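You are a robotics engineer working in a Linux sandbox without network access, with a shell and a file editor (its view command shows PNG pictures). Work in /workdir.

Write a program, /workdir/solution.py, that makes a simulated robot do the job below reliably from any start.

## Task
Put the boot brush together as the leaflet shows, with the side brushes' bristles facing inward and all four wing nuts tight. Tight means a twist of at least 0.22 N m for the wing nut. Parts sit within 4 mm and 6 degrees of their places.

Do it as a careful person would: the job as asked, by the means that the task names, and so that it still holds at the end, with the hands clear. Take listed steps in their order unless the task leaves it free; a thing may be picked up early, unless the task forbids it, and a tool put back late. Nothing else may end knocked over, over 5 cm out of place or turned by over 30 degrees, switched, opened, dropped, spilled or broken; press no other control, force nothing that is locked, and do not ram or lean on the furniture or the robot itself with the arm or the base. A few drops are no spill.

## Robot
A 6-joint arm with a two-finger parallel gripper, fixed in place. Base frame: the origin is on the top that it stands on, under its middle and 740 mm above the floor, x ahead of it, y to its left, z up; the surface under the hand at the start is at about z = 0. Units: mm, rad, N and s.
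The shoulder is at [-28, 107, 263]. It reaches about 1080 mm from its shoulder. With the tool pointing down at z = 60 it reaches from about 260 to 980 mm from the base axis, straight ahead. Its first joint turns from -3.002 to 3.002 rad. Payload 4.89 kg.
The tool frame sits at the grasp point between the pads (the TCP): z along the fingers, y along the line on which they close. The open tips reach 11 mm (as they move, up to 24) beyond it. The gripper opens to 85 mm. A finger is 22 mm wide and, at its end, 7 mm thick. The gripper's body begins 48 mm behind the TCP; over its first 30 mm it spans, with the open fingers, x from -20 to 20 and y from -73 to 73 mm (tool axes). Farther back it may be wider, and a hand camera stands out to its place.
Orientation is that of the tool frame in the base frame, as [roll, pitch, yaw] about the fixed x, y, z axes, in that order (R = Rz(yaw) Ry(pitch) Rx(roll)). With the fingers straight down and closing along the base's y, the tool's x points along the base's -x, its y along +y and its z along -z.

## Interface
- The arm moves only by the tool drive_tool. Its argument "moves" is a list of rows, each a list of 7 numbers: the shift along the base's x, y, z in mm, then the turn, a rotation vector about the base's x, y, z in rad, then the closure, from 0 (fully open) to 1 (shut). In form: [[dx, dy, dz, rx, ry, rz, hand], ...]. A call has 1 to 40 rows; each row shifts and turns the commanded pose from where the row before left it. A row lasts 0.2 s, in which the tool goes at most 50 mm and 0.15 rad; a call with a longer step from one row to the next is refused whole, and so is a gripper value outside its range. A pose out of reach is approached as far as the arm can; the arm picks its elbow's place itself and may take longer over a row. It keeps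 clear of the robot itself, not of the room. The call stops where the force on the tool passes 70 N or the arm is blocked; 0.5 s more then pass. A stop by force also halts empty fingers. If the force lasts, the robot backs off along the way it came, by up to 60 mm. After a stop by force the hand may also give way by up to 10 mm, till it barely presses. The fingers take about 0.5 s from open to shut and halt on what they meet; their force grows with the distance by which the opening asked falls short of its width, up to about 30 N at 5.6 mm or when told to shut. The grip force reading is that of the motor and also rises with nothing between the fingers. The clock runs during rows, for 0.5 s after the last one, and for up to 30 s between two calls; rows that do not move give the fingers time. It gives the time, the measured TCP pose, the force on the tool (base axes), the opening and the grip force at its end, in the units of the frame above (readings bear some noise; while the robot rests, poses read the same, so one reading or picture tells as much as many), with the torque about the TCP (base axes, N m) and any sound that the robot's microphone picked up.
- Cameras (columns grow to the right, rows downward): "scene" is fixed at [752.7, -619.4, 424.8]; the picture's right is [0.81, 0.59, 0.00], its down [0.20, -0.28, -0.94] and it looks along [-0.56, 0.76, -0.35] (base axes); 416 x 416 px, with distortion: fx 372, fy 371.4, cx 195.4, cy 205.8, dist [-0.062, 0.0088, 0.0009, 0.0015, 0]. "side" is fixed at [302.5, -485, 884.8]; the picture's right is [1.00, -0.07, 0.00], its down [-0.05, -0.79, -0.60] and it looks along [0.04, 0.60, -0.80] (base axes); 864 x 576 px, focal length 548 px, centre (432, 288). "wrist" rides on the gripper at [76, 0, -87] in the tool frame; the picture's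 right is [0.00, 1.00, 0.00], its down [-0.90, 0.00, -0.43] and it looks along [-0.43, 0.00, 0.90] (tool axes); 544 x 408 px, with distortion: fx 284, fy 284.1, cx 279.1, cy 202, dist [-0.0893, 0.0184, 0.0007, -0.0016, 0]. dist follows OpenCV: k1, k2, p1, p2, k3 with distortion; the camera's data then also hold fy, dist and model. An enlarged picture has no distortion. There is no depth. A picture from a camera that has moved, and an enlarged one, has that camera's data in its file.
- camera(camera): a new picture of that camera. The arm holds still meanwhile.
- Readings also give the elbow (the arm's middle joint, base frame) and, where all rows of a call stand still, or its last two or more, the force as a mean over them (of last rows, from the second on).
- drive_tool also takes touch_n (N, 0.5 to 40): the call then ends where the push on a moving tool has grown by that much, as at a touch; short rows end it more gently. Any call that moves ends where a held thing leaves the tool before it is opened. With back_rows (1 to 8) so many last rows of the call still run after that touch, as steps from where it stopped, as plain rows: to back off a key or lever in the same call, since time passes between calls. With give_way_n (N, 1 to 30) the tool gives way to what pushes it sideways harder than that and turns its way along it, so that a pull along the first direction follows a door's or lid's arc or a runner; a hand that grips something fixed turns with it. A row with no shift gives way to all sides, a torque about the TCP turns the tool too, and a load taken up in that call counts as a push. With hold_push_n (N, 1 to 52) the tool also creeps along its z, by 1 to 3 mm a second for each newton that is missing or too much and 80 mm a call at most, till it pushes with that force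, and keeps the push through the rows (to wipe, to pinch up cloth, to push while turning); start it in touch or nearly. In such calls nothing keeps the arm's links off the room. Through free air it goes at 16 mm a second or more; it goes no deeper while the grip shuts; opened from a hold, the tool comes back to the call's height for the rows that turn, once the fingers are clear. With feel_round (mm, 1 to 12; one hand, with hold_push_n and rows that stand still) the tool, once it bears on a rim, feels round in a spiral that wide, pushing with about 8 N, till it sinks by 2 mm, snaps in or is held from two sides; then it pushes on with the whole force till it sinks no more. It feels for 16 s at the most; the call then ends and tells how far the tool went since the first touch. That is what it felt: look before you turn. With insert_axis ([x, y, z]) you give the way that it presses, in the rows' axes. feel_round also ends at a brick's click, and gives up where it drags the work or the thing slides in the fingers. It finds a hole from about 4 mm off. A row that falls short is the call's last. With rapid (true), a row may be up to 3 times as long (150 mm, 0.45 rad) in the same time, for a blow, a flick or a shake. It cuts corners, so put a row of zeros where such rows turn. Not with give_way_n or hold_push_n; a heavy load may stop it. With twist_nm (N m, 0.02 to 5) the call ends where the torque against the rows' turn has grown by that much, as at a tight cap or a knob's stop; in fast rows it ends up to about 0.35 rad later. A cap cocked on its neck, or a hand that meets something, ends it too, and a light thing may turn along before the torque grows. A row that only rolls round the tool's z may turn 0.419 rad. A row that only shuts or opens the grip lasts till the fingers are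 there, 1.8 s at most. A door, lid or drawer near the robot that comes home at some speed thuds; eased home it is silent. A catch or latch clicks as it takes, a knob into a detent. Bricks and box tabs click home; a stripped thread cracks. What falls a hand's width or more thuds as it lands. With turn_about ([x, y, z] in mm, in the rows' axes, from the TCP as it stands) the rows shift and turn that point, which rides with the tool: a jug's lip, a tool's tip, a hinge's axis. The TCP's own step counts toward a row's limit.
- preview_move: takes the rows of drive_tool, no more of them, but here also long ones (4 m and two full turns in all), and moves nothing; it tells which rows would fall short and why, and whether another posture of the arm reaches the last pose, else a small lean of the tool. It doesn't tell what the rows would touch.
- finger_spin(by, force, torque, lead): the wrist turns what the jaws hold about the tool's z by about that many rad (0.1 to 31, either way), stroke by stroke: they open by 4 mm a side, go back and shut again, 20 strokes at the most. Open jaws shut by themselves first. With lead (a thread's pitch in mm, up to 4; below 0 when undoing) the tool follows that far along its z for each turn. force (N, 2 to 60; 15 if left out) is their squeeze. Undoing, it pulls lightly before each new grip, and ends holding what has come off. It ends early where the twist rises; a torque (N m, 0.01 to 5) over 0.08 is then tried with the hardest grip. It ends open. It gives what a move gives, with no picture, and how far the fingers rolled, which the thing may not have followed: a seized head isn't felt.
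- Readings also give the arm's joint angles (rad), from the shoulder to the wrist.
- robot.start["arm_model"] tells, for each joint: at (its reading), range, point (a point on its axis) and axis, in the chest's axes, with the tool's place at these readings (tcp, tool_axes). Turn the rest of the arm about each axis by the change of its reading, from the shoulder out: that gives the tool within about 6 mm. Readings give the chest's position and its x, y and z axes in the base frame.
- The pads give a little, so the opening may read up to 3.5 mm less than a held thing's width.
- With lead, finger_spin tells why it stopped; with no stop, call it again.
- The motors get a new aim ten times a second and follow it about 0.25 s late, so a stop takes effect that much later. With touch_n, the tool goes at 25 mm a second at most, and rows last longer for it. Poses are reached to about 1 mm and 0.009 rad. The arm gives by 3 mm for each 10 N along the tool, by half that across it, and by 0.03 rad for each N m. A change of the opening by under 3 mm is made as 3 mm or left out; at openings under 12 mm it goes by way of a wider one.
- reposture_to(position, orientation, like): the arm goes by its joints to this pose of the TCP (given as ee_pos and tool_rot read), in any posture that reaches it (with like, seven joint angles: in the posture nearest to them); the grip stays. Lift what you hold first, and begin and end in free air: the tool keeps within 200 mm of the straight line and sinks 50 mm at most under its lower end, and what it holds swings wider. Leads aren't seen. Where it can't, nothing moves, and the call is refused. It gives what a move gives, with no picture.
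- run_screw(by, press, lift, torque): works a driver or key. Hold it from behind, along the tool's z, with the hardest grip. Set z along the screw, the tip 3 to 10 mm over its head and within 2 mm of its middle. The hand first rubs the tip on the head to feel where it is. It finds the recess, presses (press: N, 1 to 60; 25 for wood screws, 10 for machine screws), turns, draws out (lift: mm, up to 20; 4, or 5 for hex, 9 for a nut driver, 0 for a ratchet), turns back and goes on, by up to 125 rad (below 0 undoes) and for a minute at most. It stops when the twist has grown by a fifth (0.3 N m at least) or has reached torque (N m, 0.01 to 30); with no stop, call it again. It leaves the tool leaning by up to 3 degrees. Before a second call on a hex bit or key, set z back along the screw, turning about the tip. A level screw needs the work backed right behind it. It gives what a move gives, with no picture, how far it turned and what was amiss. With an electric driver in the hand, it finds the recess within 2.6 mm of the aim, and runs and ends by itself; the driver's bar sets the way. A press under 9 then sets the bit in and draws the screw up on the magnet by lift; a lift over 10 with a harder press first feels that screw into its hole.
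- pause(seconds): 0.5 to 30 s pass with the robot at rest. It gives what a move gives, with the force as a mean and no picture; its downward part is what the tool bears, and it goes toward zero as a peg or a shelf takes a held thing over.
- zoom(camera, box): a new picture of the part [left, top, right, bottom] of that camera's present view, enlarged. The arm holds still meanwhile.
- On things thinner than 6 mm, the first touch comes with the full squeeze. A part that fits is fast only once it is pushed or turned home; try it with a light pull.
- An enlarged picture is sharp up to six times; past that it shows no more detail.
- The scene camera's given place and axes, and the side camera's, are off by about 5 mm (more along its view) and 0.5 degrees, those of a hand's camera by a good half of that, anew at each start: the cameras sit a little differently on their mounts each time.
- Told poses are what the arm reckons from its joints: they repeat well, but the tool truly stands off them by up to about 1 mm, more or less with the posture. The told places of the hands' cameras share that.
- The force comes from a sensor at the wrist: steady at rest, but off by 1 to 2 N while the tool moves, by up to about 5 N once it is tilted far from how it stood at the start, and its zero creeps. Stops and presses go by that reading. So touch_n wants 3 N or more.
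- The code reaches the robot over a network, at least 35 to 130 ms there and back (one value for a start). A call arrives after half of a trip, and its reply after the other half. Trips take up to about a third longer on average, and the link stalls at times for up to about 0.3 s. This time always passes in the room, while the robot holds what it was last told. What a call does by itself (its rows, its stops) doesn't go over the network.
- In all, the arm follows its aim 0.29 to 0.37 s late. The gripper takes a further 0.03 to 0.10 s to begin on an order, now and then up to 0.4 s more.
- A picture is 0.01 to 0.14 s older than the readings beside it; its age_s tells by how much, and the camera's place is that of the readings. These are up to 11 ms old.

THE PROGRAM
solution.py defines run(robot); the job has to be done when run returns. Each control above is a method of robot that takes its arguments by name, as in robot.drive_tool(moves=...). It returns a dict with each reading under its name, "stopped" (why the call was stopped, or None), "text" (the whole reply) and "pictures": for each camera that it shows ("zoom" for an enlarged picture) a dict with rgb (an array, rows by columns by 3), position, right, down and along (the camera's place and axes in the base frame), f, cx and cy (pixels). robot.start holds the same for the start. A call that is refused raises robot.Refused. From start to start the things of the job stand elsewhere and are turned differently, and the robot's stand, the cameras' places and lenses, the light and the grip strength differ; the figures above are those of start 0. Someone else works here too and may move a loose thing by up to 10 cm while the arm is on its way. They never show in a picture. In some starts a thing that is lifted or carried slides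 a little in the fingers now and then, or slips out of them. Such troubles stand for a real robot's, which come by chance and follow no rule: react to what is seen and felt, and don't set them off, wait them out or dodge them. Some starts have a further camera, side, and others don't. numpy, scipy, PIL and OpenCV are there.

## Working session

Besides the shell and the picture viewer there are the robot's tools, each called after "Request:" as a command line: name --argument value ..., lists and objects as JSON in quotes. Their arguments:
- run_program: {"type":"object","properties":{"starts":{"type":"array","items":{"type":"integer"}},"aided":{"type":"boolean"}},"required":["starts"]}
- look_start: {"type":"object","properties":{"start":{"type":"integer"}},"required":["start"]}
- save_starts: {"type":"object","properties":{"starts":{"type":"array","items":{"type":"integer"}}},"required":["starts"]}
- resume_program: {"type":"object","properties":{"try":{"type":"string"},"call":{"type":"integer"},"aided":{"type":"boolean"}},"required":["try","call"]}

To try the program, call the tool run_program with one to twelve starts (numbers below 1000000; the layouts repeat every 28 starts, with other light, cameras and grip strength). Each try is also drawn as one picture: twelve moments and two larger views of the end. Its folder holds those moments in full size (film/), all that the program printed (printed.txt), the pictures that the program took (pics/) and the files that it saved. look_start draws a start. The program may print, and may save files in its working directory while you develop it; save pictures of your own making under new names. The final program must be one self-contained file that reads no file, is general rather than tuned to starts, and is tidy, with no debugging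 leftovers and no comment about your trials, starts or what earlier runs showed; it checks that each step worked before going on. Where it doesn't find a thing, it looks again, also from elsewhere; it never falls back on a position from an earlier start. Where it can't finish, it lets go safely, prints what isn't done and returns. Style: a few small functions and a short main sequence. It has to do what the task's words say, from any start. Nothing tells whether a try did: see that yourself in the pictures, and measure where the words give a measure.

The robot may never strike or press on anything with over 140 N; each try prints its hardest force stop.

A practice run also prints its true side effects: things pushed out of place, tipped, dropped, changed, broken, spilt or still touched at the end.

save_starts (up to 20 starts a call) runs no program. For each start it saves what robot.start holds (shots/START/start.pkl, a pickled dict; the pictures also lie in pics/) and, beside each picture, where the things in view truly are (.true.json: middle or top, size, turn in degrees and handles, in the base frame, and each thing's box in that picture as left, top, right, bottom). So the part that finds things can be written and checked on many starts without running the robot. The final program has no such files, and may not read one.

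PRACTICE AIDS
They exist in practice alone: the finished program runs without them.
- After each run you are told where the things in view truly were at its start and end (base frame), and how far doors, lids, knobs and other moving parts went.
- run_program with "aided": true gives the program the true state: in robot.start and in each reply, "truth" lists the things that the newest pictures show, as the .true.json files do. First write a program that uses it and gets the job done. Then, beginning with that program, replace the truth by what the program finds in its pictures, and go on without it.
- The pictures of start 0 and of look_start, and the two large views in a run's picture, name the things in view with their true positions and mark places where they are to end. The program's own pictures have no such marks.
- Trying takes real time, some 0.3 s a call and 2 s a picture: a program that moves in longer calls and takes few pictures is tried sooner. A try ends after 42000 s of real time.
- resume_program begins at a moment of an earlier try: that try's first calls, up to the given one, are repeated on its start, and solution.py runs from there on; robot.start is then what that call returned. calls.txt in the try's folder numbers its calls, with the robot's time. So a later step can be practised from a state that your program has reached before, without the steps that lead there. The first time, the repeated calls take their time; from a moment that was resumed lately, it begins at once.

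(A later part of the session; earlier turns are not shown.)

```bash
cd /workdir; cat src/s5_bench.py src/s6_handling.py
```

```text
from s4_arm import *
# ---------------------------------------------------------------- knowing the bench and moving over it

HAND_MARGINS = np.array([0, 0, 0, 0, 2, 2, 3, 3, 4, 4, 10, 10])


class Part:
    def __init__(self, shape, pose):
        self.shape, self.pose = shape, pose

    @property
    def boxes(self):
        return self.pose @ self.shape.boxes

    @property
    def middle(self):
        return corners(self.boxes).mean(0)

    @property
    def bottom(self):
        return apply(self.pose, self.shape.hull)[:, 2].min()

    @property
    def rest(self):
        return max(self.shape.rests, key=lambda rest: rest.pose[2, :3] @ self.pose[2, :3])


class Bench:
    """Where everything is believed to be, and the looks and moves that keep clear of it."""

    def __init__(self, robot):
        self.arm, self.mount = Arm(robot), np.eye(4)
        self.plate = self.leaflet = self.held = None
        self.loose, self.fitted = [], []
        self.lens = self.look()

    def things(self, without=None):
        return [part for part in (self.plate, self.leaflet, *self.fitted, *self.loose) if part not in (None, without)]

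    def obstacles(self, without=None):
        floor = [box((-900, 1200), (-1200, 1200), (-50, -1.5))]
        if self.plate:
            floor.append(self.plate.pose @ box((-385, 385), (-195, 115), (-BOARD_TOP, -1.5)))
        if not self.leaflet:
            floor.append(box((-900, 1200), (-1200, 1200), (0, 150)))
        return np.concatenate([floor, *(part.boxes for part in self.things(without))])

    def room(self, tool, gap, posture, obstacles):
        """How far hand and wrist stay from the obstacles and the robot's body, beyond their own margins."""
        boxes = np.concatenate([tool @ hand_boxes(gap), wrist_boxes(tool, posture)])
        return min((clearance(boxes, obstacles) - HAND_MARGINS).min(), clearance(boxes, ROBOT_BODY).min() - 8)

    def is_open_air(self, tool, posture, obstacles):
        if self.room(tool, self.arm.opening, posture, obstacles) < 10:
            return False
        held = self.held
        return not held or clearance(tool @ inv(held.grasp) @ held.shape.boxes, np.r_[obstacles, ROBOT_BODY]).min() > 12

    def route(self, goal):
        """Up, across and down to the goal, as low as is clear; None if there is no such way."""
        arm, obstacles = self.arm, self.obstacles(self.held)
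        radial = unit((arm.aim[:3, 3] - SHOULDER)[:2])
        for outward, inward, height in product((0, 80, -60), (0, 60, 130, -80), (110, 150, 180, 210, 250, 300, 380)):
            up, over = (raised(pose, max(0, height - pose[2, 3])) for pose in (frame(*outward * radial) @ arm.aim, goal))
            rise, across = straight(arm.aim, up), arc(up, over, arm.posture, inward)
            if (all(in_reach(pose, arm.posture) for pose in across[::-1])
                    and all(self.is_open_air(pose, arm.posture, obstacles) for pose in (rise[0 if outward else -1:] + across)[::-1])
                    and arm.can_follow(path := rise + across + straight(over, goal))):
                return path
        return None

    def go(self, goal):
        """Travels to the goal; tells whether there was a way."""
        if path := self.route(goal):
            self.arm.run(path)
        return bool(path)

    def adopt(self, posture):
        """Changes the wrist's posture, in free air well away from the leaflet; tells whether that worked."""
        x, y = (self.plate.pose[:3, 3] - SHOULDER)[:2]
        beside = frame(*SHOULDER[:2], yaw=max(np.arctan2(y, x) - 0.8, -0.8))
        if posture != self.arm.posture and any(self.go(beside @ frame(340, 0, 250, yaw) @ DOWN) for yaw in (pi / 2, -pi / 2)):
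            self.arm.flip()
        return posture == self.arm.posture

    def move_plate(self, pose):
        pose = frame(*pose[:2, 3], BOARD_TOP, heading_of(pose))
        for part in self.fitted:
            part.pose = pose @ inv(self.plate.pose) @ part.pose
        self.plate.pose = pose

    def look(self, at=None, zoom=1):
        """A picture of the hand camera, if need be enlarged around a point."""
        arm = self.arm
        if zoom == 1:
            return View(arm.robot.camera(camera="wrist")["pictures"]["wrist"], arm.pose, arm.gap, self.mount)
        size = np.array(self.lens.image.shape[1::-1])
        middle = self.lens.project(apply(self.lens.tool @ inv(arm.pose), at))
        corner = np.clip(middle - size / zoom / 2, 0, size - size / zoom)
        reply = arm.robot.zoom(camera="wrist", box=np.r_[corner, corner + size / zoom].astype(int).tolist())
        return View(reply["pictures"]["zoom"], arm.pose, arm.gap, self.mount)

    def view_from_above(self, point, away, heading, period=pi):
        """Brings the camera over a point, as near to the heading and as straight above as the arm allows."""
        choices = sorted(product(np.arange(-4, 4) * pi / 4, (0.18, 0, 0.35, -0.2, 0.55, -0.4)),
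                         key=lambda c: abs(np.sin(c[0] * pi / period)) + 2.5 * abs(c[1] - 0.18))
        goals = [frame(*point, heading + turn, lean) @ frame(x=60 - 0.18 * away, z=away) @ DOWN for turn, lean in choices]
        for posture in (self.arm.posture, -self.arm.posture):
            obstacles = self.obstacles()
            usable = (goal for goal in goals if in_reach(goal, posture) and self.is_open_air(goal, posture, obstacles))
            if any(self.adopt(posture) and self.go(goal) for goal in islice(usable, 6)):
                return
        raise Setback("there is no place to look from")


def find_plate(bench):
    """Finds the plate from high up, then fits it and the hand camera's mount to views from all sides."""
    arm = bench.arm
    arm.move(raised(arm.aim, max(0, 380 - arm.aim[2, 3])))
    for turn in (0.2, -0.4, 0.8, -1.0, 1.4):
        arm.run(arc(arm.aim, frame(yaw=turn) @ frame(410, 0, 460, 0, 0.3) @ DOWN, arm.posture, 0))
        views = [bench.look()]
        found = EdgeMap(views, frame(yaw=turn) @ frame(400, 0, BOARD_TOP + 3), (560, 900)).candidates(PLATE, np.eye(4))
        fits = [fit(views, PLATE, pose @ frame(z=-3, yaw=yaw), (10, 10, 3, 0.01, 0.01, 0.1), 8)
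                for pose in found[:3] for yaw in (0, pi)]
        if fits and (best := max(fits, key=lambda f: f.quality)).quality > 0.55:
            break
    else:
        raise Setback("the plate is not to be seen")
    bench.plate = Part(PLATE, frame(*best.pose[:2, 3], BOARD_TOP, heading_of(best.pose)))
    return views


def heading_of(pose):
    return np.arctan2(pose[1, 0], pose[0, 0])


def find_leaflet(bench, views):
    guesses = [bench.plate.pose @ frame(x, y, -BOARD_TOP) for x in range(-140, 200, 20) for y in (226, 242)]
    best = max((fit(views, LEAFLET, guess, (20, 15, 1, 0.001, 0.001, 0.06), 12) for guess in guesses), key=lambda f: f.quality)
    if best.quality < 0.5:
        best.pose = bench.plate.pose @ frame(0, 225, -BOARD_TOP) @ np.diag([2.0, 1, 1, 1])
    bench.leaflet = Part(LEAFLET, best.pose)


def calibrate(bench, views):
    plate = bench.plate
    for turn, x in ((pi / 2, 0), (0, -40), (-pi / 2, 0), (pi, 40)):
        bench.view_from_above(apply(plate.pose, [x, 0, 0]), 240, heading_of(plate.pose) + turn, 2 * pi)
        views = [*views, bench.look()]
    result = fit(views, PLATE, plate.pose, (8, 8, 0.3, 0.001, 0.001, 0.02), 9, mount=bench.mount)
    if result.quality < 0.55:
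        raise Setback("the plate does not match its pictures")
    plate.pose, bench.mount, bench.lens = result.pose, result.mount, views[-1]


def with_bristles_seen(views, shape, pose):
    """Of a pose and its twin, the one that has the bristles where the pictures are black."""
    def blackness(pose):
        points = apply(pose @ shape.boxes[-1], list(product(np.linspace(-0.8, 0.8, 7), repeat=3)))
        body, votes = [faces(pose @ shape.boxes[0])], [[0.3]]
        for view in views:
            black = view.sample(view.project(points)[None])[0].mean(1) < 0.5 * np.median(view.image[::8, ::8])
            votes.append(np.where(hidden(points, view.eye, body), 0.3, black)[view.shows(points)])
        return np.concatenate(votes).mean() - (Part(shape, pose).bottom < -6)
    return max((pose, pose @ shape.twin), key=blackness)


def fit_loose(views, shape, guess, others=(), reach=7.0):
    """Fits a part with the slope that was guessed, unless the pictures clearly show another."""
    pivot = frame(*Part(shape, guess).middle)
    level = fit(views, shape, guess, (10, 10, 6, 0.002, 0.002, 0.2), reach, others, pivot)
    tilted = fit(views, shape, level.pose, (10, 10, 6, 0.15, 0.15, 0.2), reach, others, pivot)
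    best = tilted if tilted.quality > level.quality + 0.06 else level
    return best.quality * min(1, best.sightings / 1.2), Part(shape, with_bristles_seen(views, shape, best.pose))


def could_lie_so(bench, part):
    """Whether the part touches the table, the plate or another part, without lying deep in any."""
    others = [other.boxes[:1] if other is bench.plate else other.boxes for other in bench.things(part) if other is not bench.leaflet]
    gap = clearance(part.boxes, np.concatenate(others)).min()
    return min(gap, part.bottom) > -7 and min(gap, part.bottom - BOARD_TOP) < 10


def list_loose(bench, found):
    """Keeps the best fits, as many of each kind as there are, that leave room for one another."""
    bench.loose = []
    for quality, part in sorted(found, key=lambda item: -item[0]):
        wanted = part.shape.count > sum(other.shape is part.shape for other in bench.things())
        if wanted and quality > (0.4 if part.shape is NUT else 0.55) and could_lie_so(bench, part):
            bench.loose.append(part)


def measure_plate(bench, views):
    """Follows the plate, which the work on it may have shifted."""
    others = [part for part in (bench.held, *bench.fitted) if part]
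    result = max((fit(views, PLATE, bench.plate.pose, (shift, shift, 0.2, 0.0005, 0.0005, shift / 300), 1.7 * shift, others)
                  for shift in (1.5, 4, 8)), key=lambda f: f.quality)
    if result.quality < 0.4:
        raise Setback("the plate has moved")
    bench.move_plate(result.pose)


def survey(bench, lost=None):
    """Looks over the whole table and lists the loose parts; one of the lost kind may lie anyhow, also on the work."""
    plate, views, found = bench.plate.pose, [], []
    spots = [(x, y, 290) for x, y in ((-290, 90), (-290, -70), (-290, -230), (0, -150), (0, 30),
                                      (290, 90), (290, -70), (290, -230), (270, -360))]
    for x, y, away in spots + ([(130, -70, 210), (130, 70, 210), (-130, 70, 210), (-130, -70, 210)] if lost else []):
        bench.view_from_above(apply(plate, [x, y, 20]), away, heading_of(plate) + pi / 2)
        views.append(bench.look())
    measure_plate(bench, views)
    edge_map = EdgeMap(views, plate @ frame(0, -100), (960, 720))
    for shape in KINDS:
        if shape.count > sum(part.shape is shape for part in bench.fitted):
            for rest in shape.rests if shape is NUT else shape.rests[:1]:
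                found += [fit_loose(views, shape, guess, bench.fitted)
                          for guess in edge_map.candidates(shape, rest.pose)[:shape.count + 10]]
    list_loose(bench, found)
    if lost:
        known = [part for part in bench.things() if part.shape is not lost or part in bench.fitted]
        volume = EdgeVolume(EdgeMap(views, plate @ frame(0, -100, -BOARD_TOP), (960, 720), 2.5), np.concatenate([part.boxes for part in known]))
        list_loose(bench, found + [fit_loose(views, lost, guess, bench.fitted, 4)
                                   for rest in lost.rests for guess in volume.candidates(lost, rest.pose)[:15]])
    return views
from s5_bench import *
# ---------------------------------------------------------------- picking up and putting down

def inspect(bench, part):
    """Measures a loose part in two close views; it may have rolled or tipped, and is searched for around its place."""
    shape, views, heading = part.shape, [], heading_of(part.pose)
    for sign in (-1, 1):
        if shape is NUT:
            bench.view_from_above(part.middle + apply(frame(yaw=heading), [0, sign * 70, 0]), 120, heading)
            views.append(bench.look(part.middle, 3))
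        else:
            bench.view_from_above(part.middle + apply(frame(yaw=heading), [sign * 40, sign * 20, 0]), 150, heading + pi / 2)
            views.append(bench.look())
    size, cell = (100, 1.0) if shape is NUT else (340, 2.0)
    edge_map = EdgeMap(views, frame(*part.middle[:2], part.bottom + 3), (size, size), cell)
    guesses = [part.pose, *(raised(guess, -3) for rest in shape.rests for guess in edge_map.candidates(shape, rest.pose)[:3])]
    before = part.pose
    for quality, found in sorted((fit_loose(views, shape, guess, bench.things(part), 4) for guess in guesses), key=lambda item: -item[0]):
        part.pose = found.pose
        if quality > (0.45 if shape is NUT else 0.55) and could_lie_so(bench, part):
            return
    part.pose = before
    raise Setback(f"the {shape.name} is no longer where it was")


def grasps_of(shape, rests, leans):
    """Tool poses in the frame of a part that rests in such a way, each with the width gripped, best first."""
    grasps, offsets = [], np.arange(-5, 6) / 7 if shape.hole else [0]
    for rest in rests:
        for offset, turn, lean, tip in product(offsets, (0, pi), leans, rest.tips):
            tips = frame(offset * shape.hole, 0, tip + 11 * abs(np.sin(lean)), turn, lean)
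            cost = abs(offset) + 1.5 * abs(lean) + (tip - rest.tips[0]) / 30 + rest.width / 100
            grasps.append((cost, inv(rest.pose) @ tips @ frame(z=fingertip(rest.width)) @ DOWN, rest.width))
    return [(grasp, width) for _, grasp, width in sorted(grasps, key=lambda item: item[0])]


def way_in(tool, rise):
    """The tool pose from which the open fingers come down onto a thing, square to their closing line."""
    closing = tool[:3, 1]
    return frame(*rise * unit([0, 0, 1] - closing[2] * closing)) @ tool


def approach(bench, part, grasps, targets, most_roll=pi):
    """Chooses a grasp and a target at which the hand fits, and brings it near; returns the target or None."""
    arm, obstacles = bench.arm, bench.obstacles(part)
    for (play, least), posture in product(((8, 1.5), (5, 0.5), (3, -0.5)), (arm.posture, -arm.posture)):
        def usable(tool, gaps, least):
            return (all(in_reach(way_in(tool, rise), posture) for rise in (0, 60, max(60, 200 - tool[2, 3])))
                    and all(bench.room(way_in(tool, rise), gap, posture, obstacles) > least
                            for rise, gap in zip((0, 0, 25, 50), gaps[:1] + gaps[1:] * 3)))

        def first_target(grasp, width):
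            return next((target for target in targets if arm_state(target @ grasp, posture)[0][5] < most_roll
                         and usable(target @ grasp, (width, width + 4), 0)), None)

        plans = ((grasp, width, first_target(grasp, width)) for grasp, width in grasps
                 if usable(part.pose @ grasp, (width, width + 2 * play), least))
        for grasp, width, target in islice((plan for plan in plans if plan[2] is not None), 5):
            if not bench.adopt(posture):
                break
            arm.grip(width + 2 * play)
            pick, place = part.pose @ grasp, target @ grasp
            up, over = (raised(tool, max(0, 190 - tool[2, 3])) for tool in (pick, place))
            route = bench.route(way_in(pick, 50))
            if route and arm.can_follow([*route, pick, up, *arc(up, over, posture, 0), *straight(over, place)]):
                arm.run(route)
                part.grasp, part.width = grasp, width
                return target
    return None


def pick_up(bench, part, slack=3.0, deeper=0.0):
    """From the pose above it: a last look, then feels down, grips and lifts."""
    arm, shape = bench.arm, part.shape
    view = bench.look(part.middle, 3 if shape is NUT else 1)
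    result = fit([view], shape, part.pose, (1.5, 1.5, 0.01, 0.002, 0.002, 0.03), 2.5, bench.things(part), frame(*part.middle))
    if result.quality < (0.4 if shape is NUT else 0.5):
        raise Setback(f"the {shape.name} has moved")
    part.pose = result.pose
    tool = part.pose @ part.grasp
    arm.settle(way_in(tool, 45), within=0.8)
    if arm.feel(raised(tool, -deeper), 5):
        if distance(arm.pose, tool) > 3:
            raise Setback(f"the fingers met something beside the {shape.name}")
        tool = raised(tool, arm.pose[2, 3] + 0.6 - tool[2, 3])
    arm.settle(tool, within=0.6)
    if abs(arm.grip(0) - part.width) > slack or arm.gap < 2:
        raise Setback(f"the fingers missed the {shape.name}")
    part.grasp = part.grasp @ nudge(step_between(np.eye(4), inv(part.pose @ part.grasp) @ arm.pose) * [1, 0, 1, 0, 1, 0])
    bench.held, part.width = part, arm.gap
    arm.move(way_in(tool, 50))


def let_go(bench):
    arm, part = bench.arm, bench.held
    part.pose, bench.held = arm.pose @ inv(part.grasp), None
    arm.grip(part.width + 5)
    arm.feel(way_in(arm.aim, 25), 15)
    arm.move(way_in(arm.aim, 35))


def set_down(bench, target):
    arm, tool = bench.arm, target @ bench.held.grasp
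    if not bench.go(raised(tool, 45)):
        raise Setback("there is no clear way to a free place")
    arm.feel(raised(tool, -12), 4)
    arm.move(raised(arm.aim, 2 * abs(tool[2, 1])))
    let_go(bench)


def is_handy(spot):
    """Whether the hand can come down onto this spot in both of the wrist's postures."""
    return all(any(in_reach(spot @ frame(z=height, yaw=yaw) @ DOWN, posture) for yaw in (0, pi))
               for height, posture in product((30, 190), (NORMAL, FLIPPED)))


def free_places(bench, part, turn):
    """Poses on the board, handy and near ones first, at which the part, so turned, is well apart from the others.

    The scraper may also stand across a top bar, where the hand has room to lie level.
    """
    others, pose = np.concatenate([other.boxes for other in bench.things(part)]), raised(part.shape.grounded(turn), 2)
    spots = sorted((bench.plate.pose @ frame(x, y) for x in range(-320, 321, 40) for y in (-155, -100, -45, 10, 60)),
                   key=lambda spot: (not is_handy(spot), distance(spot, part.pose)))
    poses = [spot @ frame(yaw=yaw * pi / 4) @ pose for spot in spots for yaw in range(8)]
    perches = [bar.pose @ frame(z=TOP.height, yaw=yaw) @ pose for bar in bench.fitted for yaw in (pi / 2, -pi / 2)
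               if bar.shape is TOP and part.shape is SCRAPER]
    return [pose for pose in poses if clearance(pose @ part.shape.boxes, others).min() > 45] + perches


def wing_tip_grasps(nut):
    """Grasps on the wing tips of a lying nut, and how it is turned once the hand has leaned over with it."""
    top, wings = nut.pose[:3, 2], nut.pose[:3, 0]
    level = frame(*apply(nut.pose, [0, 0, 16]), np.arctan2(top[1], top[0]))
    roll = 0.4 * wings[2] * np.sign(wings @ level[:3, 1])
    hold, depth = level @ frame(roll=roll), level[2, 3] - nut.bottom - 32 * abs(roll) - 1
    grasps = [inv(nut.pose) @ hold @ frame(corner, 0, -depth, pitch=lean) @ frame(-11, 0, fingertip(41), pi) @ DOWN
              for lean, corner in ((0.2, 4.5), (0, 12), (0.35, 3))]
    return [(grasp, 41) for grasp in grasps], frame(pitch=-1.15) @ inv(hold) @ nut.pose


def rearrange(bench, part):
    """Takes a part to a free place, turning it toward upright if the hand has room; tells whether that worked."""
    shape, rest, ways = part.shape, part.rest, []
    if shape is NUT and rest is not shape.rests[0]:
        ways.append((*wing_tip_grasps(part), 3.0))
    if rest.tip_over:
        ways.append((grasps_of(shape, [rest], (0, 0.4, -0.4, 0.8, -0.8)), frame(roll=rest.tip_over) @ rest.pose, 0.0))
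    rests = [shape.resting(frame(yaw=k * pi / 8) @ rest.pose, (1.5,)) for k in range(8)] if shape is NUT else [rest]
    ways.append((grasps_of(shape, rests, (0, 0.3, -0.3, 0.6, -0.6, 0.9, -0.9)), rest.pose, 0.0))
    for grasps, turn, deeper in ways:
        if (target := approach(bench, part, grasps, free_places(bench, part, turn))) is not None:
            pick_up(bench, part, 30 if shape is NUT else 7, deeper)
            set_down(bench, target)
            placed = Part(shape, target)
            part.pose = frame(*placed.middle[:2], placed.bottom - 2) @ shape.grounded(part.pose)
            return True
    return False


def take(bench, shape, seats, grasps, most_roll=pi):
    """Picks up a part of this kind so that it can go to one of the seats; returns that seat.

    One that lies on the work comes first, then those that stand upright, then the nearest.
    """
    def rank(part):
        in_the_way = (abs(apply(inv(bench.plate.pose), part.middle)[:2]) < (150, 105)).all()
        return not in_the_way, part.rest is not shape.rests[0], distance(part.pose, targets[0])

    targets = [bench.plate.pose @ seat for seat in seats]
    for part in sorted((part for part in bench.loose if part.shape is shape), key=rank):
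        for _ in range(6):
            inspect(bench, part)
            if part.rest is shape.rests[0] and (target := approach(bench, part, grasps, targets, most_roll)) is not None:
                pick_up(bench, part)
                return inv(bench.plate.pose) @ target
            if not rearrange(bench, part):
                break
    raise Setback(f"no {shape.name} can be taken")
```

```bash
cd /workdir; cat src/s7_fitting.py src/s8_main.py; cat dev/hook.py; cat dev/ed.py dev/build.py
```

```text
from s6_handling import *
# ---------------------------------------------------------------- putting the parts on

NUT_SEAT = 109.0
LEAD = 1.25 / (2 * pi)
TIGHT = 0.45
HUB_GRASPS = grasps_of(NUT, NUT.rests[:1], (0,))


def measure_hold(bench, view):
    """Finds how the held part sits in the fingers."""
    part = bench.held
    if abs(bench.arm.gap - part.width) > 3:
        raise Setback(f"the {part.shape.name} has slipped")
    pads, spread = view.tool @ frame(z=15), (5, 1.5, 1, 0.01, 0.04, 0.1 if part.shape is NUT else 0.02)
    result = max((fit([view], part.shape, view.tool @ inv(part.grasp), np.multiply(spread, wider), reach, pivot=pads)
                  for wider, reach in ((1, 3), (3, 10))), key=lambda f: f.quality)
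    if result.quality < (0.4 if part.shape is NUT else 0.5):
        raise Setback(f"the {part.shape.name} has slid in the fingers")
    part.pose, part.grasp = result.pose, inv(result.pose) @ view.tool


def line_up(bench, seat):
    """Holds the part beside its studs, if possible outside the work, to see both in one picture."""
    for aside in sorted((-45, 45), key=lambda y: -norm(apply(seat, [0, y, 0])[:2] - [0, 90])):
        beside = bench.plate.pose @ raised(seat, STUD_TOP + 18 - seat[2, 3]) @ frame(y=aside)
        if bench.go(beside @ bench.held.grasp):
            view = bench.look()
            measure_hold(bench, view)
            return measure_plate(bench, [view])
    raise Setback("there is no clear way to the studs")


def slide_on(bench, seat):
    """Lowers the held bar over its two studs or pins; tells whether it came down to its seat."""
    arm, bar = bench.arm, bench.held
    hole = apply(seat, [bar.shape.hole, 0, 0])
    entry = min(PINS, key=lambda pin: norm(pin[:2] - hole[:2]))[2] - seat[2, 3]

    def tool(height, x=0.0, y=0.0, twist=0.0):
        return bench.plate.pose @ seat @ frame(x, y, height, twist / bar.shape.hole) @ bar.grasp

    arm.move(tool(STUD_TOP + 18 - seat[2, 3]))
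    arm.move(tool(entry + 18))
    for search in [(0, 0, 0), (1.3, 0, 0), (-1.3, 0, 0), (0, 1.3, 0), (0, -1.3, 0), (0, 0, 1.3), (0, 0, -1.3)]:
        arm.settle(tool(entry + 3, *search), bar.shape.hole)
        if not arm.feel(raised(arm.aim, -10), 12):
            for force, within in ((10, 2), (20, min(12, entry - 6))):
                arm.feel(raised(arm.aim, tool(-5)[2, 3] - arm.aim[2, 3]), force)
                if arm.pose[2, 3] < tool(within)[2, 3]:
                    return True
            break
    arm.feel(raised(arm.aim, tool(entry + 18)[2, 3] - arm.aim[2, 3]), 25)
    return False


def confirm(bench, part, seat, view):
    """Counts the part as fitted if the view shows it on its seat."""
    target = bench.plate.pose @ seat
    result = fit([view], part.shape, target, (1, 1, 3, 0.01, 0.03, 0.02), 3, bench.fitted)
    if result.quality < 0.45 or distance(result.pose, target) > 3.5:
        raise Setback(f"the {part.shape.name} is not on its seat")
    count_fitted(bench, part, seat)


def count_fitted(bench, part, seat):
    part.pose = bench.plate.pose @ seat
    bench.loose.remove(part)
    bench.fitted.append(part)


def already_on(bench, shape, seats, rise):
    """A loose part that is on the studs, no more than `rise` above one of the seats, and that seat."""
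    holes = np.array([[-shape.hole, 0, 0], [shape.hole, 0, 0]])
    for part, seat in product(bench.loose, seats):
        offset = inv(bench.plate.pose @ seat) @ part.pose
        if part.shape is shape and tilt(offset) < 0.25 and (abs(apply(offset, holes) - holes) < (3, 3, rise)).all():
            return part, seat
    return None


def shows_hole(shape, grasp):
    x, _, z = max(apply(inv(grasp), [[x, 0, shape.height] for x in (-shape.hole, shape.hole)]), key=lambda p: p[0])
    return 30 < x < 71 + 0.14 * (z + 87)


def fit_bar(bench, shape, seats):
    if found := already_on(bench, shape, seats, 3):
        return count_fitted(bench, *found)
    grasps = [grasp for grasp in grasps_of(shape, shape.rests[:1], (0, 0.2, 0.4, 0.6)) if shows_hole(shape, grasp[0])]
    seat = take(bench, shape, seats, grasps)
    bar = bench.held
    for _ in range(3):
        line_up(bench, seat)
        if slide_on(bench, seat):
            let_go(bench)
            return confirm(bench, bar, seat, bench.look())
    raise Setback(f"the {shape.name} does not go onto its studs")


def measure_stud(bench, seat, view):
    top = bench.plate.pose @ frame(*seat[:2, 3], STUD_TOP)
    result = fit([view], STUD, top, (1.5, 1.5, 0.01, 0.001, 0.001, 0.001), 1.5, [bench.held])
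    if result.quality > 0.4:
        bench.move_plate(result.pose @ inv(top) @ bench.plate.pose)


def start_thread(bench, seat):
    """Sets the held nut on its stud and turns it; lets go of it if the thread then holds against a pull."""
    arm, nut, entry = bench.arm, bench.held, STUD_TOP - NUT_SEAT

    def tool(height, turn=0.0):
        return bench.plate.pose @ seat @ frame(z=height, yaw=-turn) @ nut.grasp

    arm.settle(tool(entry + 24), 0, 0.8)
    view = bench.look(apply(bench.plate.pose @ seat, [0, 0, entry + 18]), 4)
    measure_hold(bench, view)
    measure_stud(bench, seat, view)
    arm.settle(tool(entry + 3), 0, 0.35)
    arm.feel(raised(arm.aim, -9), 5)
    height = arm.pose[2, 3] - tool(0)[2, 3] - 0.7
    arm.follow([tool(height - LEAD * turn, turn) for turn in np.linspace(0, 1.25 * pi, 30)], twist_nm=0.25)
    nut.pose = arm.pose @ inv(nut.grasp)
    if arm.feel(raised(arm.aim, 5), 5):
        bench.held = None
        arm.grip(46)
        arm.roll(-pi)
    else:
        arm.move(raised(arm.aim, 20))


def run_down(bench, nut):
    """Turns a nut in half turns, with the pads on its hub, until the twist rises; returns the grasp."""
    arm = bench.arm
    grasp = min((grasp for grasp, _ in HUB_GRASPS), key=lambda grasp: abs(step_between(nut.pose @ grasp, arm.aim)[5]))
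    for _ in range(16):
        arm.settle(nut.pose @ grasp, 0, 0.9)
        if abs(arm.grip(0) - 17) > 4:
            raise Setback("the fingers missed the wing nut's hub")
        height, turn = nut.pose[2, 3] - BOARD_TOP - NUT_SEAT, 1.2 - arm_state(arm.aim, arm.posture)[0][5]
        sink = np.clip(height, 0, LEAD * turn)
        if not arm.roll(turn, sink, 0.4 if height > 2 else 0.25, twist_nm=0.18):
            return grasp
        nut.pose = nut.pose @ frame(z=-sink, yaw=pi - turn)
        arm.grip(46)
        arm.roll(-pi)
    raise Setback("the wing nut turns without end")


def tighten(bench, nut, grasp):
    """Twists on in small steps, with the pads' edges against the wings, until two readings in a row say tight."""
    arm, twists = bench.arm, [0.0]
    while len(twists) < 25 and min(twists[-2:]) < TIGHT:
        arm.roll(0.07, stride=0.04)
        twists.append(arm.twist)
    nut.pose = arm.pose @ frame(yaw=-0.36) @ inv(grasp)
    arm.roll(-0.1)
    arm.grip(46)
    arm.move(raised(arm.aim, 30))
    if min(twists[-2:]) < TIGHT:
        raise Setback("the wing nut does not come tight")


def fit_nut(bench, shape, seats):
    if found := already_on(bench, shape, seats, 12):
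        nut, seat = found
        inspect(bench, nut)
        if approach(bench, nut, HUB_GRASPS, [nut.pose], 0.14) is None or bench.arm.feel(raised(nut.pose @ nut.grasp, 2), 5):
            raise Setback("the wing nut on the stud cannot be gripped")
    else:
        seat, nut = take(bench, shape, seats, HUB_GRASPS, -2.38), bench.held
        for _ in range(4):
            if bench.held:
                line_up(bench, seat)
                start_thread(bench, seat)
        if bench.held:
            raise Setback("the thread does not catch")
    nut.pose = frame(*(bench.plate.pose @ seat)[:2, 3], nut.pose[2, 3], heading_of(nut.pose))
    tighten(bench, nut, run_down(bench, nut))
    seat = frame(*seat[:3, 3], heading_of(inv(bench.plate.pose) @ nut.pose))
    confirm(bench, nut, seat, bench.look(apply(bench.plate.pose @ seat, [0, 0, 10]), 3))
from s7_fitting import *
# ---------------------------------------------------------------- the job

def seats_at(x, y, z, yaw=0.0, ways=2):
    return [frame(x, y, z, yaw + 2 * pi * k / ways) for k in range(ways)]


STEPS = [*((fit_bar, SOLE, seats_at(0, y, PLATE_TOP)) for y in (15, 63, -33)),
         *((fit_bar, RAIL, seats_at(x, 15, 22, pi / 2)) for x in (-105, 105)),
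         *((fit_bar, SIDE, seats_at(x, 15, 52, np.sign(x) * pi / 2, 1)) for x in (-105, 105)),
         *((fit_bar, TOP, seats_at(x, 15, 97, pi / 2)) for x in (-105, 105)),
         *((fit_nut, NUT, seats_at(x, y, NUT_SEAT, ways=12)) for x, y in STUDS),
         (fit_bar, SCRAPER, seats_at(0, -72.5, PLATE_TOP))]


def put_back(bench):
    """Sets the held part down on a free place, or else on whatever lies below it."""
    arm, part = bench.arm, bench.held
    arm.feel(raised(arm.aim, max(0, 185 - arm.aim[2, 3])), 25)
    obstacles = bench.obstacles(part)
    for target in free_places(bench, part, part.rest.pose):
        tool = target @ part.grasp
        if in_reach(tool, arm.posture) and bench.room(tool, part.width + 5, arm.posture, obstacles) > 0 and bench.route(raised(tool, 45)):
            return set_down(bench, target)
    arm.feel(raised(arm.aim, -arm.aim[2, 3]), 4)
    let_go(bench)


def free_hand(bench):
    """Puts back what the hand still holds and takes it up out of the way."""
    arm = bench.arm
    if bench.held and arm.grip(0) > 2.5:
        put_back(bench)
    if bench.held:
        bench.loose.remove(bench.held)
    bench.held = None
    arm.grip(np.clip(arm.gap + 5, 20, 85))
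    arm.feel(way_in(arm.aim, np.clip(190 - arm.aim[2, 3], 0, 50)), 20)
    arm.feel(raised(arm.aim, max(0, 190 - arm.aim[2, 3])), 20)


def persist(bench, attempts, action):
    """Calls the action with the number of setbacks so far until it has none; tells whether it came to that."""
    for setbacks in range(attempts):
        try:
            action(setbacks)
            return True
        except (Setback, bench.arm.robot.Refused) as trouble:
            print(f"Setback: {trouble}")
    return False


def get_bearings(bench):
    views = find_plate(bench)
    calibrate(bench, views)
    find_leaflet(bench, views + survey(bench))


def do_step(bench, setbacks):
    step, shape, seats = STEPS[len(bench.fitted)]
    if setbacks:
        free_hand(bench)
        survey(bench, shape)
    step(bench, shape, seats)


def assemble(bench):
    while len(bench.fitted) < len(STEPS) and persist(bench, 7, lambda setbacks: do_step(bench, setbacks)):
        pass


def run(robot):
    bench = Bench(robot)
    if persist(bench, 3, lambda setbacks: get_bearings(bench)):
        assemble(bench)
    persist(bench, 3, lambda setbacks: free_hand(bench))
    missing = [shape.name for _, shape, _ in STEPS[len(bench.fitted):]]
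    print(f"Not done; still to be fitted: {', '.join(missing)}." if missing else "The boot brush is assembled.")
import pickle, time as _time, traceback as _tb, sys as _sys
LOG=open('log.txt','w'); SHOTS=[]; TRUTH={}; STATE={}
np.set_printoptions(suppress=True,precision=2,linewidth=200)
def log(*a): print('%6.1f'%STATE.get('clock',0),*a,file=LOG,flush=True)
def caller(n=3):
    return '/'.join(f.name for f in _tb.extract_stack()[::-1] if f.name not in('caller','call','_fit','follow','run','_run','<module>','move','<listcomp>','<genexpr>','_init','_si','feel'))[:60].split('/main')[0]
class Spy:
    def __init__(s,r): s.r=r; s.start=r.start; s.Refused=r.Refused; s.n=0
    def __getattr__(s,name):
        def call(**kw):
            s.n+=1; out=getattr(s.r,name)(**kw); STATE['clock']=out.get('clock',STATE.get('clock',0)); STATE['last']=out
            for t in out.get('truth') or []: TRUTH[(t['name'],tuple(np.round(np.array(t['centre'])/8)))]=t
            if name=='preview_move':
                if 'every row' not in out['text'] and STATE.get('clock')!=STATE.get('pv'): STATE['pv']=STATE.get('clock'); log('#%d preview'%s.n,out['text'][:150].replace('\n',' '))
            elif name not in('camera','zoom'):
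                STATE['q']=out['joint angles']
                if STATE.get('quiet'): pass
                elif len(kw)>1 and name!='reposture_to' and 'run_down' not in caller() or 'tighten' in caller()[:12] and len(kw['moves'])==2 and out['wrist_torque'][2]>.4 or out['stopped'] or 'out of reach' in out['text'] or STATE.get('verbose'):
                    log('#%d'%s.n,name,{k:v for k,v in kw.items() if k not in('moves','like','position','orientation')},'->',(out['stopped'] or '')[:48],out['ee_pos'],'F',out['wrist_force'],'M',out['wrist_torque'],'gap',out['finger_gap'],out.get('sound') or '',caller())
            return out
        return call
_vinit=View.__init__
def _init(self,picture,tool,gap,mount):
    _vinit(self,picture,tool,gap,mount); self.id=len(SHOTS)
    p=dict(picture); p['rgb']=cv2.imencode('.jpg',p['rgb'][...,::-1],[1,96])[1]
    SHOTS.append(dict(tag=caller(),pic=p,pose=tool,gap=gap,mount=mount,clock=STATE.get('clock'),truth=STATE['last'].get('truth'),fits=[]))
View.__init__=_init
_fit0=fit
def _fit(views,shape,guess,*a,**k):
    r=_fit0(views,shape,guess,*a,**k); c=caller()
    if c.split('/')[0] not in('survey','find_plate','find_leaflet','detect','fit_loose'):
        log('fit',shape.name,[v.id for v in views],'q %.2f'%r.quality,'d',step_between(np.eye(4),inv(guess)@r.pose)*[1,1,1,57.3,57.3,57.3],c.split('/')[:2])
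        for v in views: SHOTS[v.id]['fits'].append((shape.name,r.pose,guess))
    return r
fit=_fit
_sinit=Setback.__init__
def _si(self,*a): log('SETBACK',*a,caller()); _sinit(self,*a)
Setback.__init__=_si
_survey=survey
def survey(b,*a):
    n=len(SHOTS); t=_time.process_time(); TRUTH.clear(); r=_survey(b,*a); P=b.plate.pose
    log('SURVEY shots %d cpu %.0f'%(n,_time.process_time()-t),' '.join(pstr(b,p) for p in b.loose if not a or p.shape is a[0]))
    if a and TRUTH: log('  TRUTH',' '.join('(%d,%d,%.1f|%d|%d)'%(*apply(inv(P),t['centre'])[:2].round(),t['foot_top_z'][0]-9,t['yaw']-np.degrees(heading_of(P)),t['tilt']) for t in TRUTH.values() if t['name']==a[0].name))
    for x in SHOTS[n:]: x['fits']+=[(p.shape.name,p.pose,p.pose) for p in b.loose]
    dump(b,'survey%d.pkl'%n)
    return r
def pstr(b,p):
    P=inv(b.plate.pose); return '%s(%d,%d,%.1f|%d|%d)'%(p.shape.name[:4],*apply(P,p.middle)[:2].round(),p.bottom-9,np.degrees(heading_of(P@p.pose)),np.degrees(tilt(p.pose)))
_inspect=inspect
def inspect(b,part):
    n=len(SHOTS); _inspect(b,part); log('INSPECT',pstr(b,part),'shots',n)
    for x in SHOTS[n:]: x['fits'].append((part.shape.name,part.pose,part.pose))
_confirm=count_fitted
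def count_fitted(b,part,*a):
    r=_confirm(b,part,*a); log('FITTED',part.shape.name,'call',b.arm.robot.n,'real %.0f'%(_time.time()-STATE['t0']))
    dump(b,'state%d.pkl'%len(b.fitted))
    return r
def dump(b,name):
    pickle.dump(dict(call=b.arm.robot.n,plate=b.plate.pose,mount=b.mount,leaflet=b.leaflet and b.leaflet.pose,loose=[(p.shape.name,p.pose) for p in b.loose],fitted=[(p.shape.name,p.pose) for p in b.fitted]),open(name,'wb'))
_rearrange=rearrange
def rearrange(b,part):
    was=pstr(b,part); r=_rearrange(b,part); log('REARRANGE',was,r,'gap',part.__dict__.get('width'),'->',pstr(b,part)); return r
_run=globals().get('run')
def run(robot):
    t0=STATE['t0']=_time.time()
    try: (globals().get('experiment') or _run)(Spy(robot))
    except Exception as e: log(_tb.format_exc()); print('CRASH',repr(e)[:100])
    finally:
        pickle.dump(SHOTS,open('shots.pkl','wb')); print('real %.0f s, cpu %.0f s, sim %.0f s, %d pictures'%(_time.time()-t0,_time.process_time(),STATE.get('clock',0),len(SHOTS)))
def sub(p,a,b):
    p='/workdir/src/'+p; s=open(p).read(); assert s.count(a)==1,(p,a,s.count(a)); open(p,'w').write(s.replace(a,b))
def between(p,a,b,new):
    p='/workdir/src/'+p; s=open(p).read(); i=s.index(a); j=s.index(b,i) if b else len(s); open(p,'w').write(s[:i]+new+s[j:])
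def append(p,new): open('/workdir/src/'+p,'a').write(new)
G,M,V,A,B,H,F,R='s1_geometry.py s2_models.py s3_vision.py s4_arm.py s5_bench.py s6_handling.py s7_fitting.py s8_main.py'.split()
import sys,glob,re
parts=[re.sub(r'^from s\d_\w+ import \*\n','',open(f).read()) for f in sorted(glob.glob('/workdir/src/s?_*.py'))]
src='\n\n'.join(parts)
for extra in sys.argv[1:]: src+='\n\n'+open('/workdir/dev/'+extra+'.py').read()
open('/workdir/solution.py','w').write(src)
print(len(src.splitlines()),'lines')
```

```bash
cd /workdir; cat dev/lg.sh dev/sv2.py dev/d2.py dev/off.py dev/e12.py dev/e13.py dev/mkstate.py; ls runs; grep -n "SETBACK\|FITTED\|SURVEY\|REARRANGE" runs/019_start17/log.txt | cut -c1-220 | tail -40
```

```text
#!/bin/bash
sed 's/\/do_step.*//; s/\/fit_nut.*//; s/rearrange\/rearrange.*/rearrange/; s/stopped in row/row/; s/: the force on the tool changed//; s/drive_tool//; s/, /,/g; s/  */ /g; s/\/experiment.*//; s/\/_run_code.*//; s/touch_n/t/; s/'"'"'//g' $1/log.txt | cut -c1-${2:-170}
from sv import *
ims=[];labs=[]
for a in sys.argv[1:]:
    run,ids=a.split(':'); S=shots(run)
    for i in map(int,ids.split(',')):
        ims.append(draw(view(S[i]),[(K[n],p) for n,p,g in S[i]['fits']])); labs.append('%s %d %s'%(run[4:],i,S[i]['tag'][:18]))
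mont(ims,'/workdir/dev/m.png',3 if len(ims)<10 else 4,w=544 if len(ims)<10 else 410,labels=labs)
from sv import *
import glob,resource
def load(run,k=0):
    S=shots(run); f=sorted(glob.glob(f'/workdir/runs/{run}/survey*.pkl'),key=lambda f:int(f.split('survey')[1][:-4]))[k]; d=pickle.load(open(f,'rb')); n=int(f.split('survey')[1][:-4])
    return S,d,n
def blk(views,shape,pose):
        points = apply(pose @ shape.boxes[-1], list(product(np.linspace(-0.8, 0.8, 7), repeat=3)))
        body, votes = [faces(pose @ shape.boxes[0])], [[0.3]]
        for view in views:
            black = view.sample(view.project(points)[None])[0].mean(1) < 0.5 * np.median(view.image[::8, ::8])
            votes.append(np.where(hidden(points, view.eye, body), 0.3, black)[view.shows(points)])
        return np.concatenate(votes).mean().round(2)
if __name__=='__main__':
  for run in ('018_start8','018_start7','018_start26','018_start15','018_start1'):
    S,d,n=load(run); views=[view(x) for x in S[n:n+9]]
    print(run,[(m[:4],float(blk(views,K[m],p)),float(blk(views,K[m],p@K[m].twin))) for m,p in d['loose'] if 'brush' in m])
    views=[view(x) for x in S[n+9:n+11]]; print('   ',[(m[:4],float(blk(views,K[m],p)),float(blk(views,K[m],p@K[m].twin))) for m,p in d['loose'] if 'sole' in m])
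  S,d,n=load('018_start8',1); views=[view(x) for x in S[n:n+13]]
  t=time.time(); vol=EdgeVolume(EdgeMap(views,d['plate']@frame(0,-100,-9),(960,720),2.5),np.concatenate([d['plate']@PLATE.boxes,d['leaflet']@LEAFLET.boxes])); print(time.time()-t,len(vol.clear))
  for sh in (SOLE,RAIL,NUT):
    t=time.time(); res=[(k,i,*fit_loose(views,sh,g,(),4)) for k,r in enumerate(sh.rests) for i,g in enumerate(vol.candidates(sh,r.pose)[:15])]
    print(sh.name,'%.0fs'%(time.time()-t),[(k,i,round(float(q),2),apply(inv(d['plate']),p.middle).round().tolist()) for k,i,q,p in sorted(res,key=lambda r:-r[2])[:8]])
  print(resource.getrusage(0).ru_maxrss/1e3)
import sys,time; sys.path.insert(0,'/workdir/src')
from tru import things
src=open('/workdir/solution.py').read()
exec(src[:src.index('import pickle, time as _time')] if 'import pickle, time as _time' in src else src)
np.set_printoptions(suppress=True,precision=1,linewidth=200)
class Fake:
    Refused=RuntimeError
    def __init__(s): s.pose=frame(400,100,300)@DOWN; s.post=1; s.gap=85; s.start=s.reply(); s.flips=0; s.rows=0
    def reply(s): return dict(ee_pos=s.pose[:3,3].tolist(),tool_rot=Rotation.from_matrix(s.pose[:3,:3]).as_euler('xyz').tolist(),finger_gap=s.gap,wrist_torque=[0,0,0],stopped=None,text='',**{'joint angles':[0]*5+[s.post,0]})
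    def drive_tool(s,moves,**k):
        for m in moves:
            assert norm(m[:3])<=50 and norm(m[3:6])<=.419,m
            s.pose=stepped(s.pose,np.array(m[:6])); s.gap=85*(1-m[6]); s.rows+=1
        return s.reply()
    def preview_move(s,moves):
        p=s.pose; ok=True
        for m in moves: p=stepped(p,np.array(m[:6])); ok&=bool(in_reach(p,s.post))
        return dict(text='every row is in reach' if ok else 'no')
    def reposture_to(s,**k): s.post*=-1; s.flips+=1; return s.reply()
Bench.look=lambda s,*a:None
K={k.name:k for k in KINDS}
def bench_for(st,seed=0):
    rng=np.random.default_rng(seed+st); T=things(st); b=Bench(Fake())
    P=[t for t in T if 'plate' in t['name']]
    opts=[(329,230,-45),(395,-70,-90),(345,-70,-90),(470,88,-45),(364,194,-45)]
    if P: x,y,a=*P[0]['centre'][:2],P[0]['yaw']
    else: x,y,a=min(opts,key=lambda o:min(norm(apply(frame(o[0],o[1],0,np.radians(o[2])),[0,-148,0])[:2]-t['centre'][:2]) for t in T if 'sole' in t['name']))
    b.plate=Part(PLATE,frame(x,y,9,np.radians(a)))
    L=[t for t in T if 'leaflet' in t['name']]
    b.leaflet=Part(LEAFLET,frame(*L[0]['centre'][:2],0,np.radians(L[0]['yaw'])) if L else b.plate.pose@frame(20,234,-9))
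    for t in T:
        if t['name'] not in K: continue
        sh=K[t['name']]; z=9 if t['centre'][2]>12 else 0
        rest=sh.rests[1+rng.integers(2)] if sh is NUT and t['tilt']>45 else sh.rests[0]
        b.loose.append(Part(sh,frame(*t['centre'][:2],z,np.radians(t['yaw']))@rest.pose))
    return b
def pstr(b,p):
    P=inv(b.plate.pose); return '%s(%d,%d|%d|%d)'%(p.shape.name[:4],*apply(P,p.middle)[:2].round(),np.degrees(heading_of(P@p.pose)),np.degrees(tilt(p.pose)))
EV=[]
def inspect(b,part):
    h=heading_of(part.pose)
    for sign in (-1,1):
        if part.shape is NUT: b.view_from_above(part.middle+apply(frame(yaw=h),[0,sign*70,0]),120,h)
        else: b.view_from_above(part.middle+apply(frame(yaw=h),[sign*40,sign*20,0]),150,h+pi/2)
def pick_up(b,part,*a,**k):
    tool=part.pose@part.grasp; b.arm.move(tool); b.arm.grip(part.width); b.held=part; b.arm.move(way_in(tool,50)); part.before=pstr(b,part); part.lean=tilt(tool@DOWN); part.tool=tool
_sd=set_down
def set_down(b,target):
    part=b.held; _sd(b,target)
    r=max(part.shape.rests,key=lambda r:r.pose[2,:3]@target[2,:3]+(.3 if r is part.shape.rests[0] else 0))
    part.pose=frame(*target[:2,3],9,heading_of(target))@r.pose
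    EV.append('%s l%.1f>%s'%(part.before,part.lean,pstr(b,part)))
def job(st,seed=0):
    b=bench_for(st,seed); EV.clear(); t=time.time()
    for step,shape,seats in STEPS:
        try:
            seat=take(b,shape,seats,HUB_GRASPS,-2.38) if shape is NUT else take(b,shape,seats,[g for g in grasps_of(shape,shape.rests[:1],(0,.2,.4,.6)) if shows_hole(shape,g[0])])
            part=b.held
            if part.lean>.25: EV.append('%s lean %.1f'%(part.before,part.lean))
            for aside in sorted((-45,45),key=lambda y:-norm(apply(seat,[0,y,0])[:2]-[0,90])):
                if b.go(b.plate.pose@raised(seat,STUD_TOP+18-seat[2,3])@frame(y=aside)@part.grasp): break
            else: raise Setback('no line up')
            b.arm.move(b.plate.pose@seat@part.grasp); let_go(b)
        except Setback as e:
            EV.append('FAIL %s: %s'%(e,[pstr(b,p) for p in b.loose if p.shape is shape])); b.held=None
            part=[p for p in b.loose if p.shape is shape][0]; seat=seats[0]; b.arm.move(raised(b.arm.aim,60))
        part.pose=b.plate.pose@seat; b.loose.remove(part); b.fitted.append(part)
    print(st,'%.0fs'%(time.time()-t),'flips',b.arm.robot.flips,'; '.join(EV),flush=True)
if __name__=='__main__':
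    for st in map(int,sys.argv[1:]): job(st)
def experiment(robot):
    b=restore(robot); survey(b); assemble(b)
RNG={}; DROPPED=set()
_line_up=line_up
def line_up(b,seat):
    rng=RNG.setdefault(0,np.random.default_rng(int(abs(b.arm.robot.start['ee_pos'][0])*10)+SEED)); k=len(b.fitted)
    if k not in DROPPED:
        DROPPED.add(k)
        if rng.random()<P_DROP:
            for aside in sorted((-45,45),key=lambda y:-norm(apply(seat,[0,y,0])[:2]-[0,90])):
                path=b.route(b.plate.pose@raised(seat,STUD_TOP+18-seat[2,3])@frame(y=aside)@b.held.grasp)
                if path: break
            path=path+straight(path[-1],b.plate.pose@raised(seat,STUD_TOP+18-seat[2,3])@b.held.grasp,15)[:2]
            b.arm.run(path[:max(1,len(path)-rng.integers(0,8))])
            b.held.pose=b.arm.pose@inv(b.held.grasp); log('DROP',pstr(b,b.held),'call',b.arm.robot.n)
            b.arm.grip(b.arm.gap+25); b.arm.grip(0)
            raise Setback('dropped')
    _line_up(b,seat)
P_DROP=0.5; SEED=0
import pickle,sys,base64
d=open(sys.argv[1],'rb').read()
open('/workdir/dev/state.py','w').write('''import base64
def restore(robot):
    d=pickle.loads(base64.b64decode(%r)); b=Bench(robot); b.mount=d['mount']; b.lens=b.look(); K={k.name:k for k in KINDS}
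    b.plate=Part(PLATE,d['plate']); b.leaflet=Part(LEAFLET,d['leaflet']); b.arm.opening=b.arm.gap
    b.loose=[Part(K[n],p) for n,p in d['loose']]; b.fitted=[Part(K[n],p) for n,p in d['fitted']]
    return b
'''%base64.b64encode(d))
003_start0
004_start0
005_start5
006_start0
007_start1
007_start16
007_start19
007_start24
007_start6
008_start0
009_start0
010_start0
011_start0
012_start0
013_start0
014_start1
014_start11
014_start16
014_start19
014_start2
014_start24
014_start3
014_start4
014_start6
014_start9
015_start27
015_start6
015_start7
015_start8
016_start22
016_start6
016_start7
016_start8
017_start19
018_start1
018_start12
018_start15
018_start17
018_start22
018_start26
018_start7
018_start8
019_start17
019_start8
66: 419.7 FITTED sole brush call 245 real 581
79: 464.1 FITTED spacer rail call 278 real 630
92: 503.1 FITTED spacer rail call 307 real 685
105: 543.3 FITTED side brush call 338 real 749
118: 591.0 FITTED side brush call 371 real 811
131: 633.3 FITTED top bar call 408 real 863
144: 673.4 FITTED top bar call 443 real 919
150: 718.0 REARRANGE wing(-173,-87,-1.0|-61|89) True gap 28.1 -> wing(-202,-45,0.0|100|24)
170: 867.1 SETBACK the wing nut is not on its seat confirm/fit_nut/do_step/<lambda>/persist/assemble/_run_code/
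176: 912.5 SURVEY shots 88 cpu 60 wing(-285,-60,-0.5|-7|90) wing(-363,-72,-0.8|28|92) wing(-105,-33,107.8|56|4) wing(-329,-217,-10.7|-145|80)
183: 964.9 FITTED wing nut call 630 real 1487
189:1016.6 REARRANGE wing(-285,-60,-0.7|-6|89) True gap 28.1 -> wing(-282,-45,0.0|79|24)
194:1042.9 SETBACK a move ended early (stopped in row 7: the held thing left the tool; the commanded pose is now the measured one) go/line_up/fit_nut/do_step/<lambda>/persist/assemble/_run_co
200:1095.8 SURVEY shots 110 cpu 60 wing(-363,-72,-1.4|28|91) wing(-273,-16,-1.4|53|0) wing(-329,-217,-9.6|-145|89)
219:1284.4 SETBACK the wing nut is not on its seat confirm/fit_nut/do_step/<lambda>/persist/assemble/_run_code/
225:1330.0 SURVEY shots 129 cpu 57 wing(-105,63,107.7|-126|3) wing(-363,-72,-1.1|28|90) wing(-329,-217,-7.1|-146|88)
232:1401.8 FITTED wing nut call 892 real 2270
234:1413.4 REARRANGE wing(-329,-218,-9.2|-146|90) False gap None -> wing(-329,-218,-9.2|-146|90)
240:1470.9 REARRANGE wing(-363,-72,-0.4|29|89) True gap 27.5 -> wing(-318,12,0.0|126|23)
260:1635.2 FITTED wing nut call 1038 real 2697
262:1645.6 REARRANGE wing(-329,-218,-9.9|-145|90) False gap None -> wing(-329,-218,-9.9|-145|90)
263:1645.6 SETBACK no wing nut can be taken take/fit_nut/do_step/<lambda>/persist/assemble/_run_code/_ru
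269:1708.2 SURVEY shots 158 cpu 74 wing(-329,-217,-9.3|-145|89)
271:1747.6 REARRANGE wing(-329,-218,-9.0|-146|90) False gap None -> wing(-329,-218,-9.0|-146|90)
272:1747.6 SETBACK no wing nut can be taken take/fit_nut/do_step/<lambda>/persist/assemble/_run_code/_ru
278:1802.9 SURVEY shots 173 cpu 73 wing(-329,-217,-8.2|-145|90)
280:1842.1 REARRANGE wing(-329,-217,-9.2|-146|89) False gap None -> wing(-329,-217,-9.2|-146|89)
281:1842.1 SETBACK no wing nut can be taken take/fit_nut/do_step/<lambda>/persist/assemble/_run_code/_ru
287:1897.1 SURVEY shots 188 cpu 72 wing(-329,-217,-8.4|-145|87)
289:1936.4 REARRANGE wing(-329,-218,-9.8|-146|89) False gap None -> wing(-329,-218,-9.8|-146|89)
290:1936.4 SETBACK no wing nut can be taken take/fit_nut/do_step/<lambda>/persist/assemble/_run_code/_ru
296:1991.5 SURVEY shots 203 cpu 73 wing(-329,-217,-11.0|-147|85)
298:2030.8 REARRANGE wing(-329,-217,-8.3|-146|90) False gap None -> wing(-329,-217,-8.3|-146|90)
299:2030.8 SETBACK no wing nut can be taken take/fit_nut/do_step/<lambda>/persist/assemble/_run_code/_ru
305:2085.8 SURVEY shots 218 cpu 73 wing(-328,-217,-6.1|-145|97)
307:2125.0 REARRANGE wing(-329,-218,-9.7|-146|90) False gap None -> wing(-329,-218,-9.7|-146|90)
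308:2125.0 SETBACK no wing nut can be taken take/fit_nut/do_step/<lambda>/persist/assemble/_run_code/_ru
314:2180.3 SURVEY shots 233 cpu 72 wing(-329,-217,-9.1|-146|84)
316:2219.5 REARRANGE wing(-329,-218,-8.8|-146|89) False gap None -> wing(-329,-218,-8.8|-146|89)
317:2219.5 SETBACK no wing nut can be taken take/fit_nut/do_step/<lambda>/persist/assemble/_run_code/_ru
```

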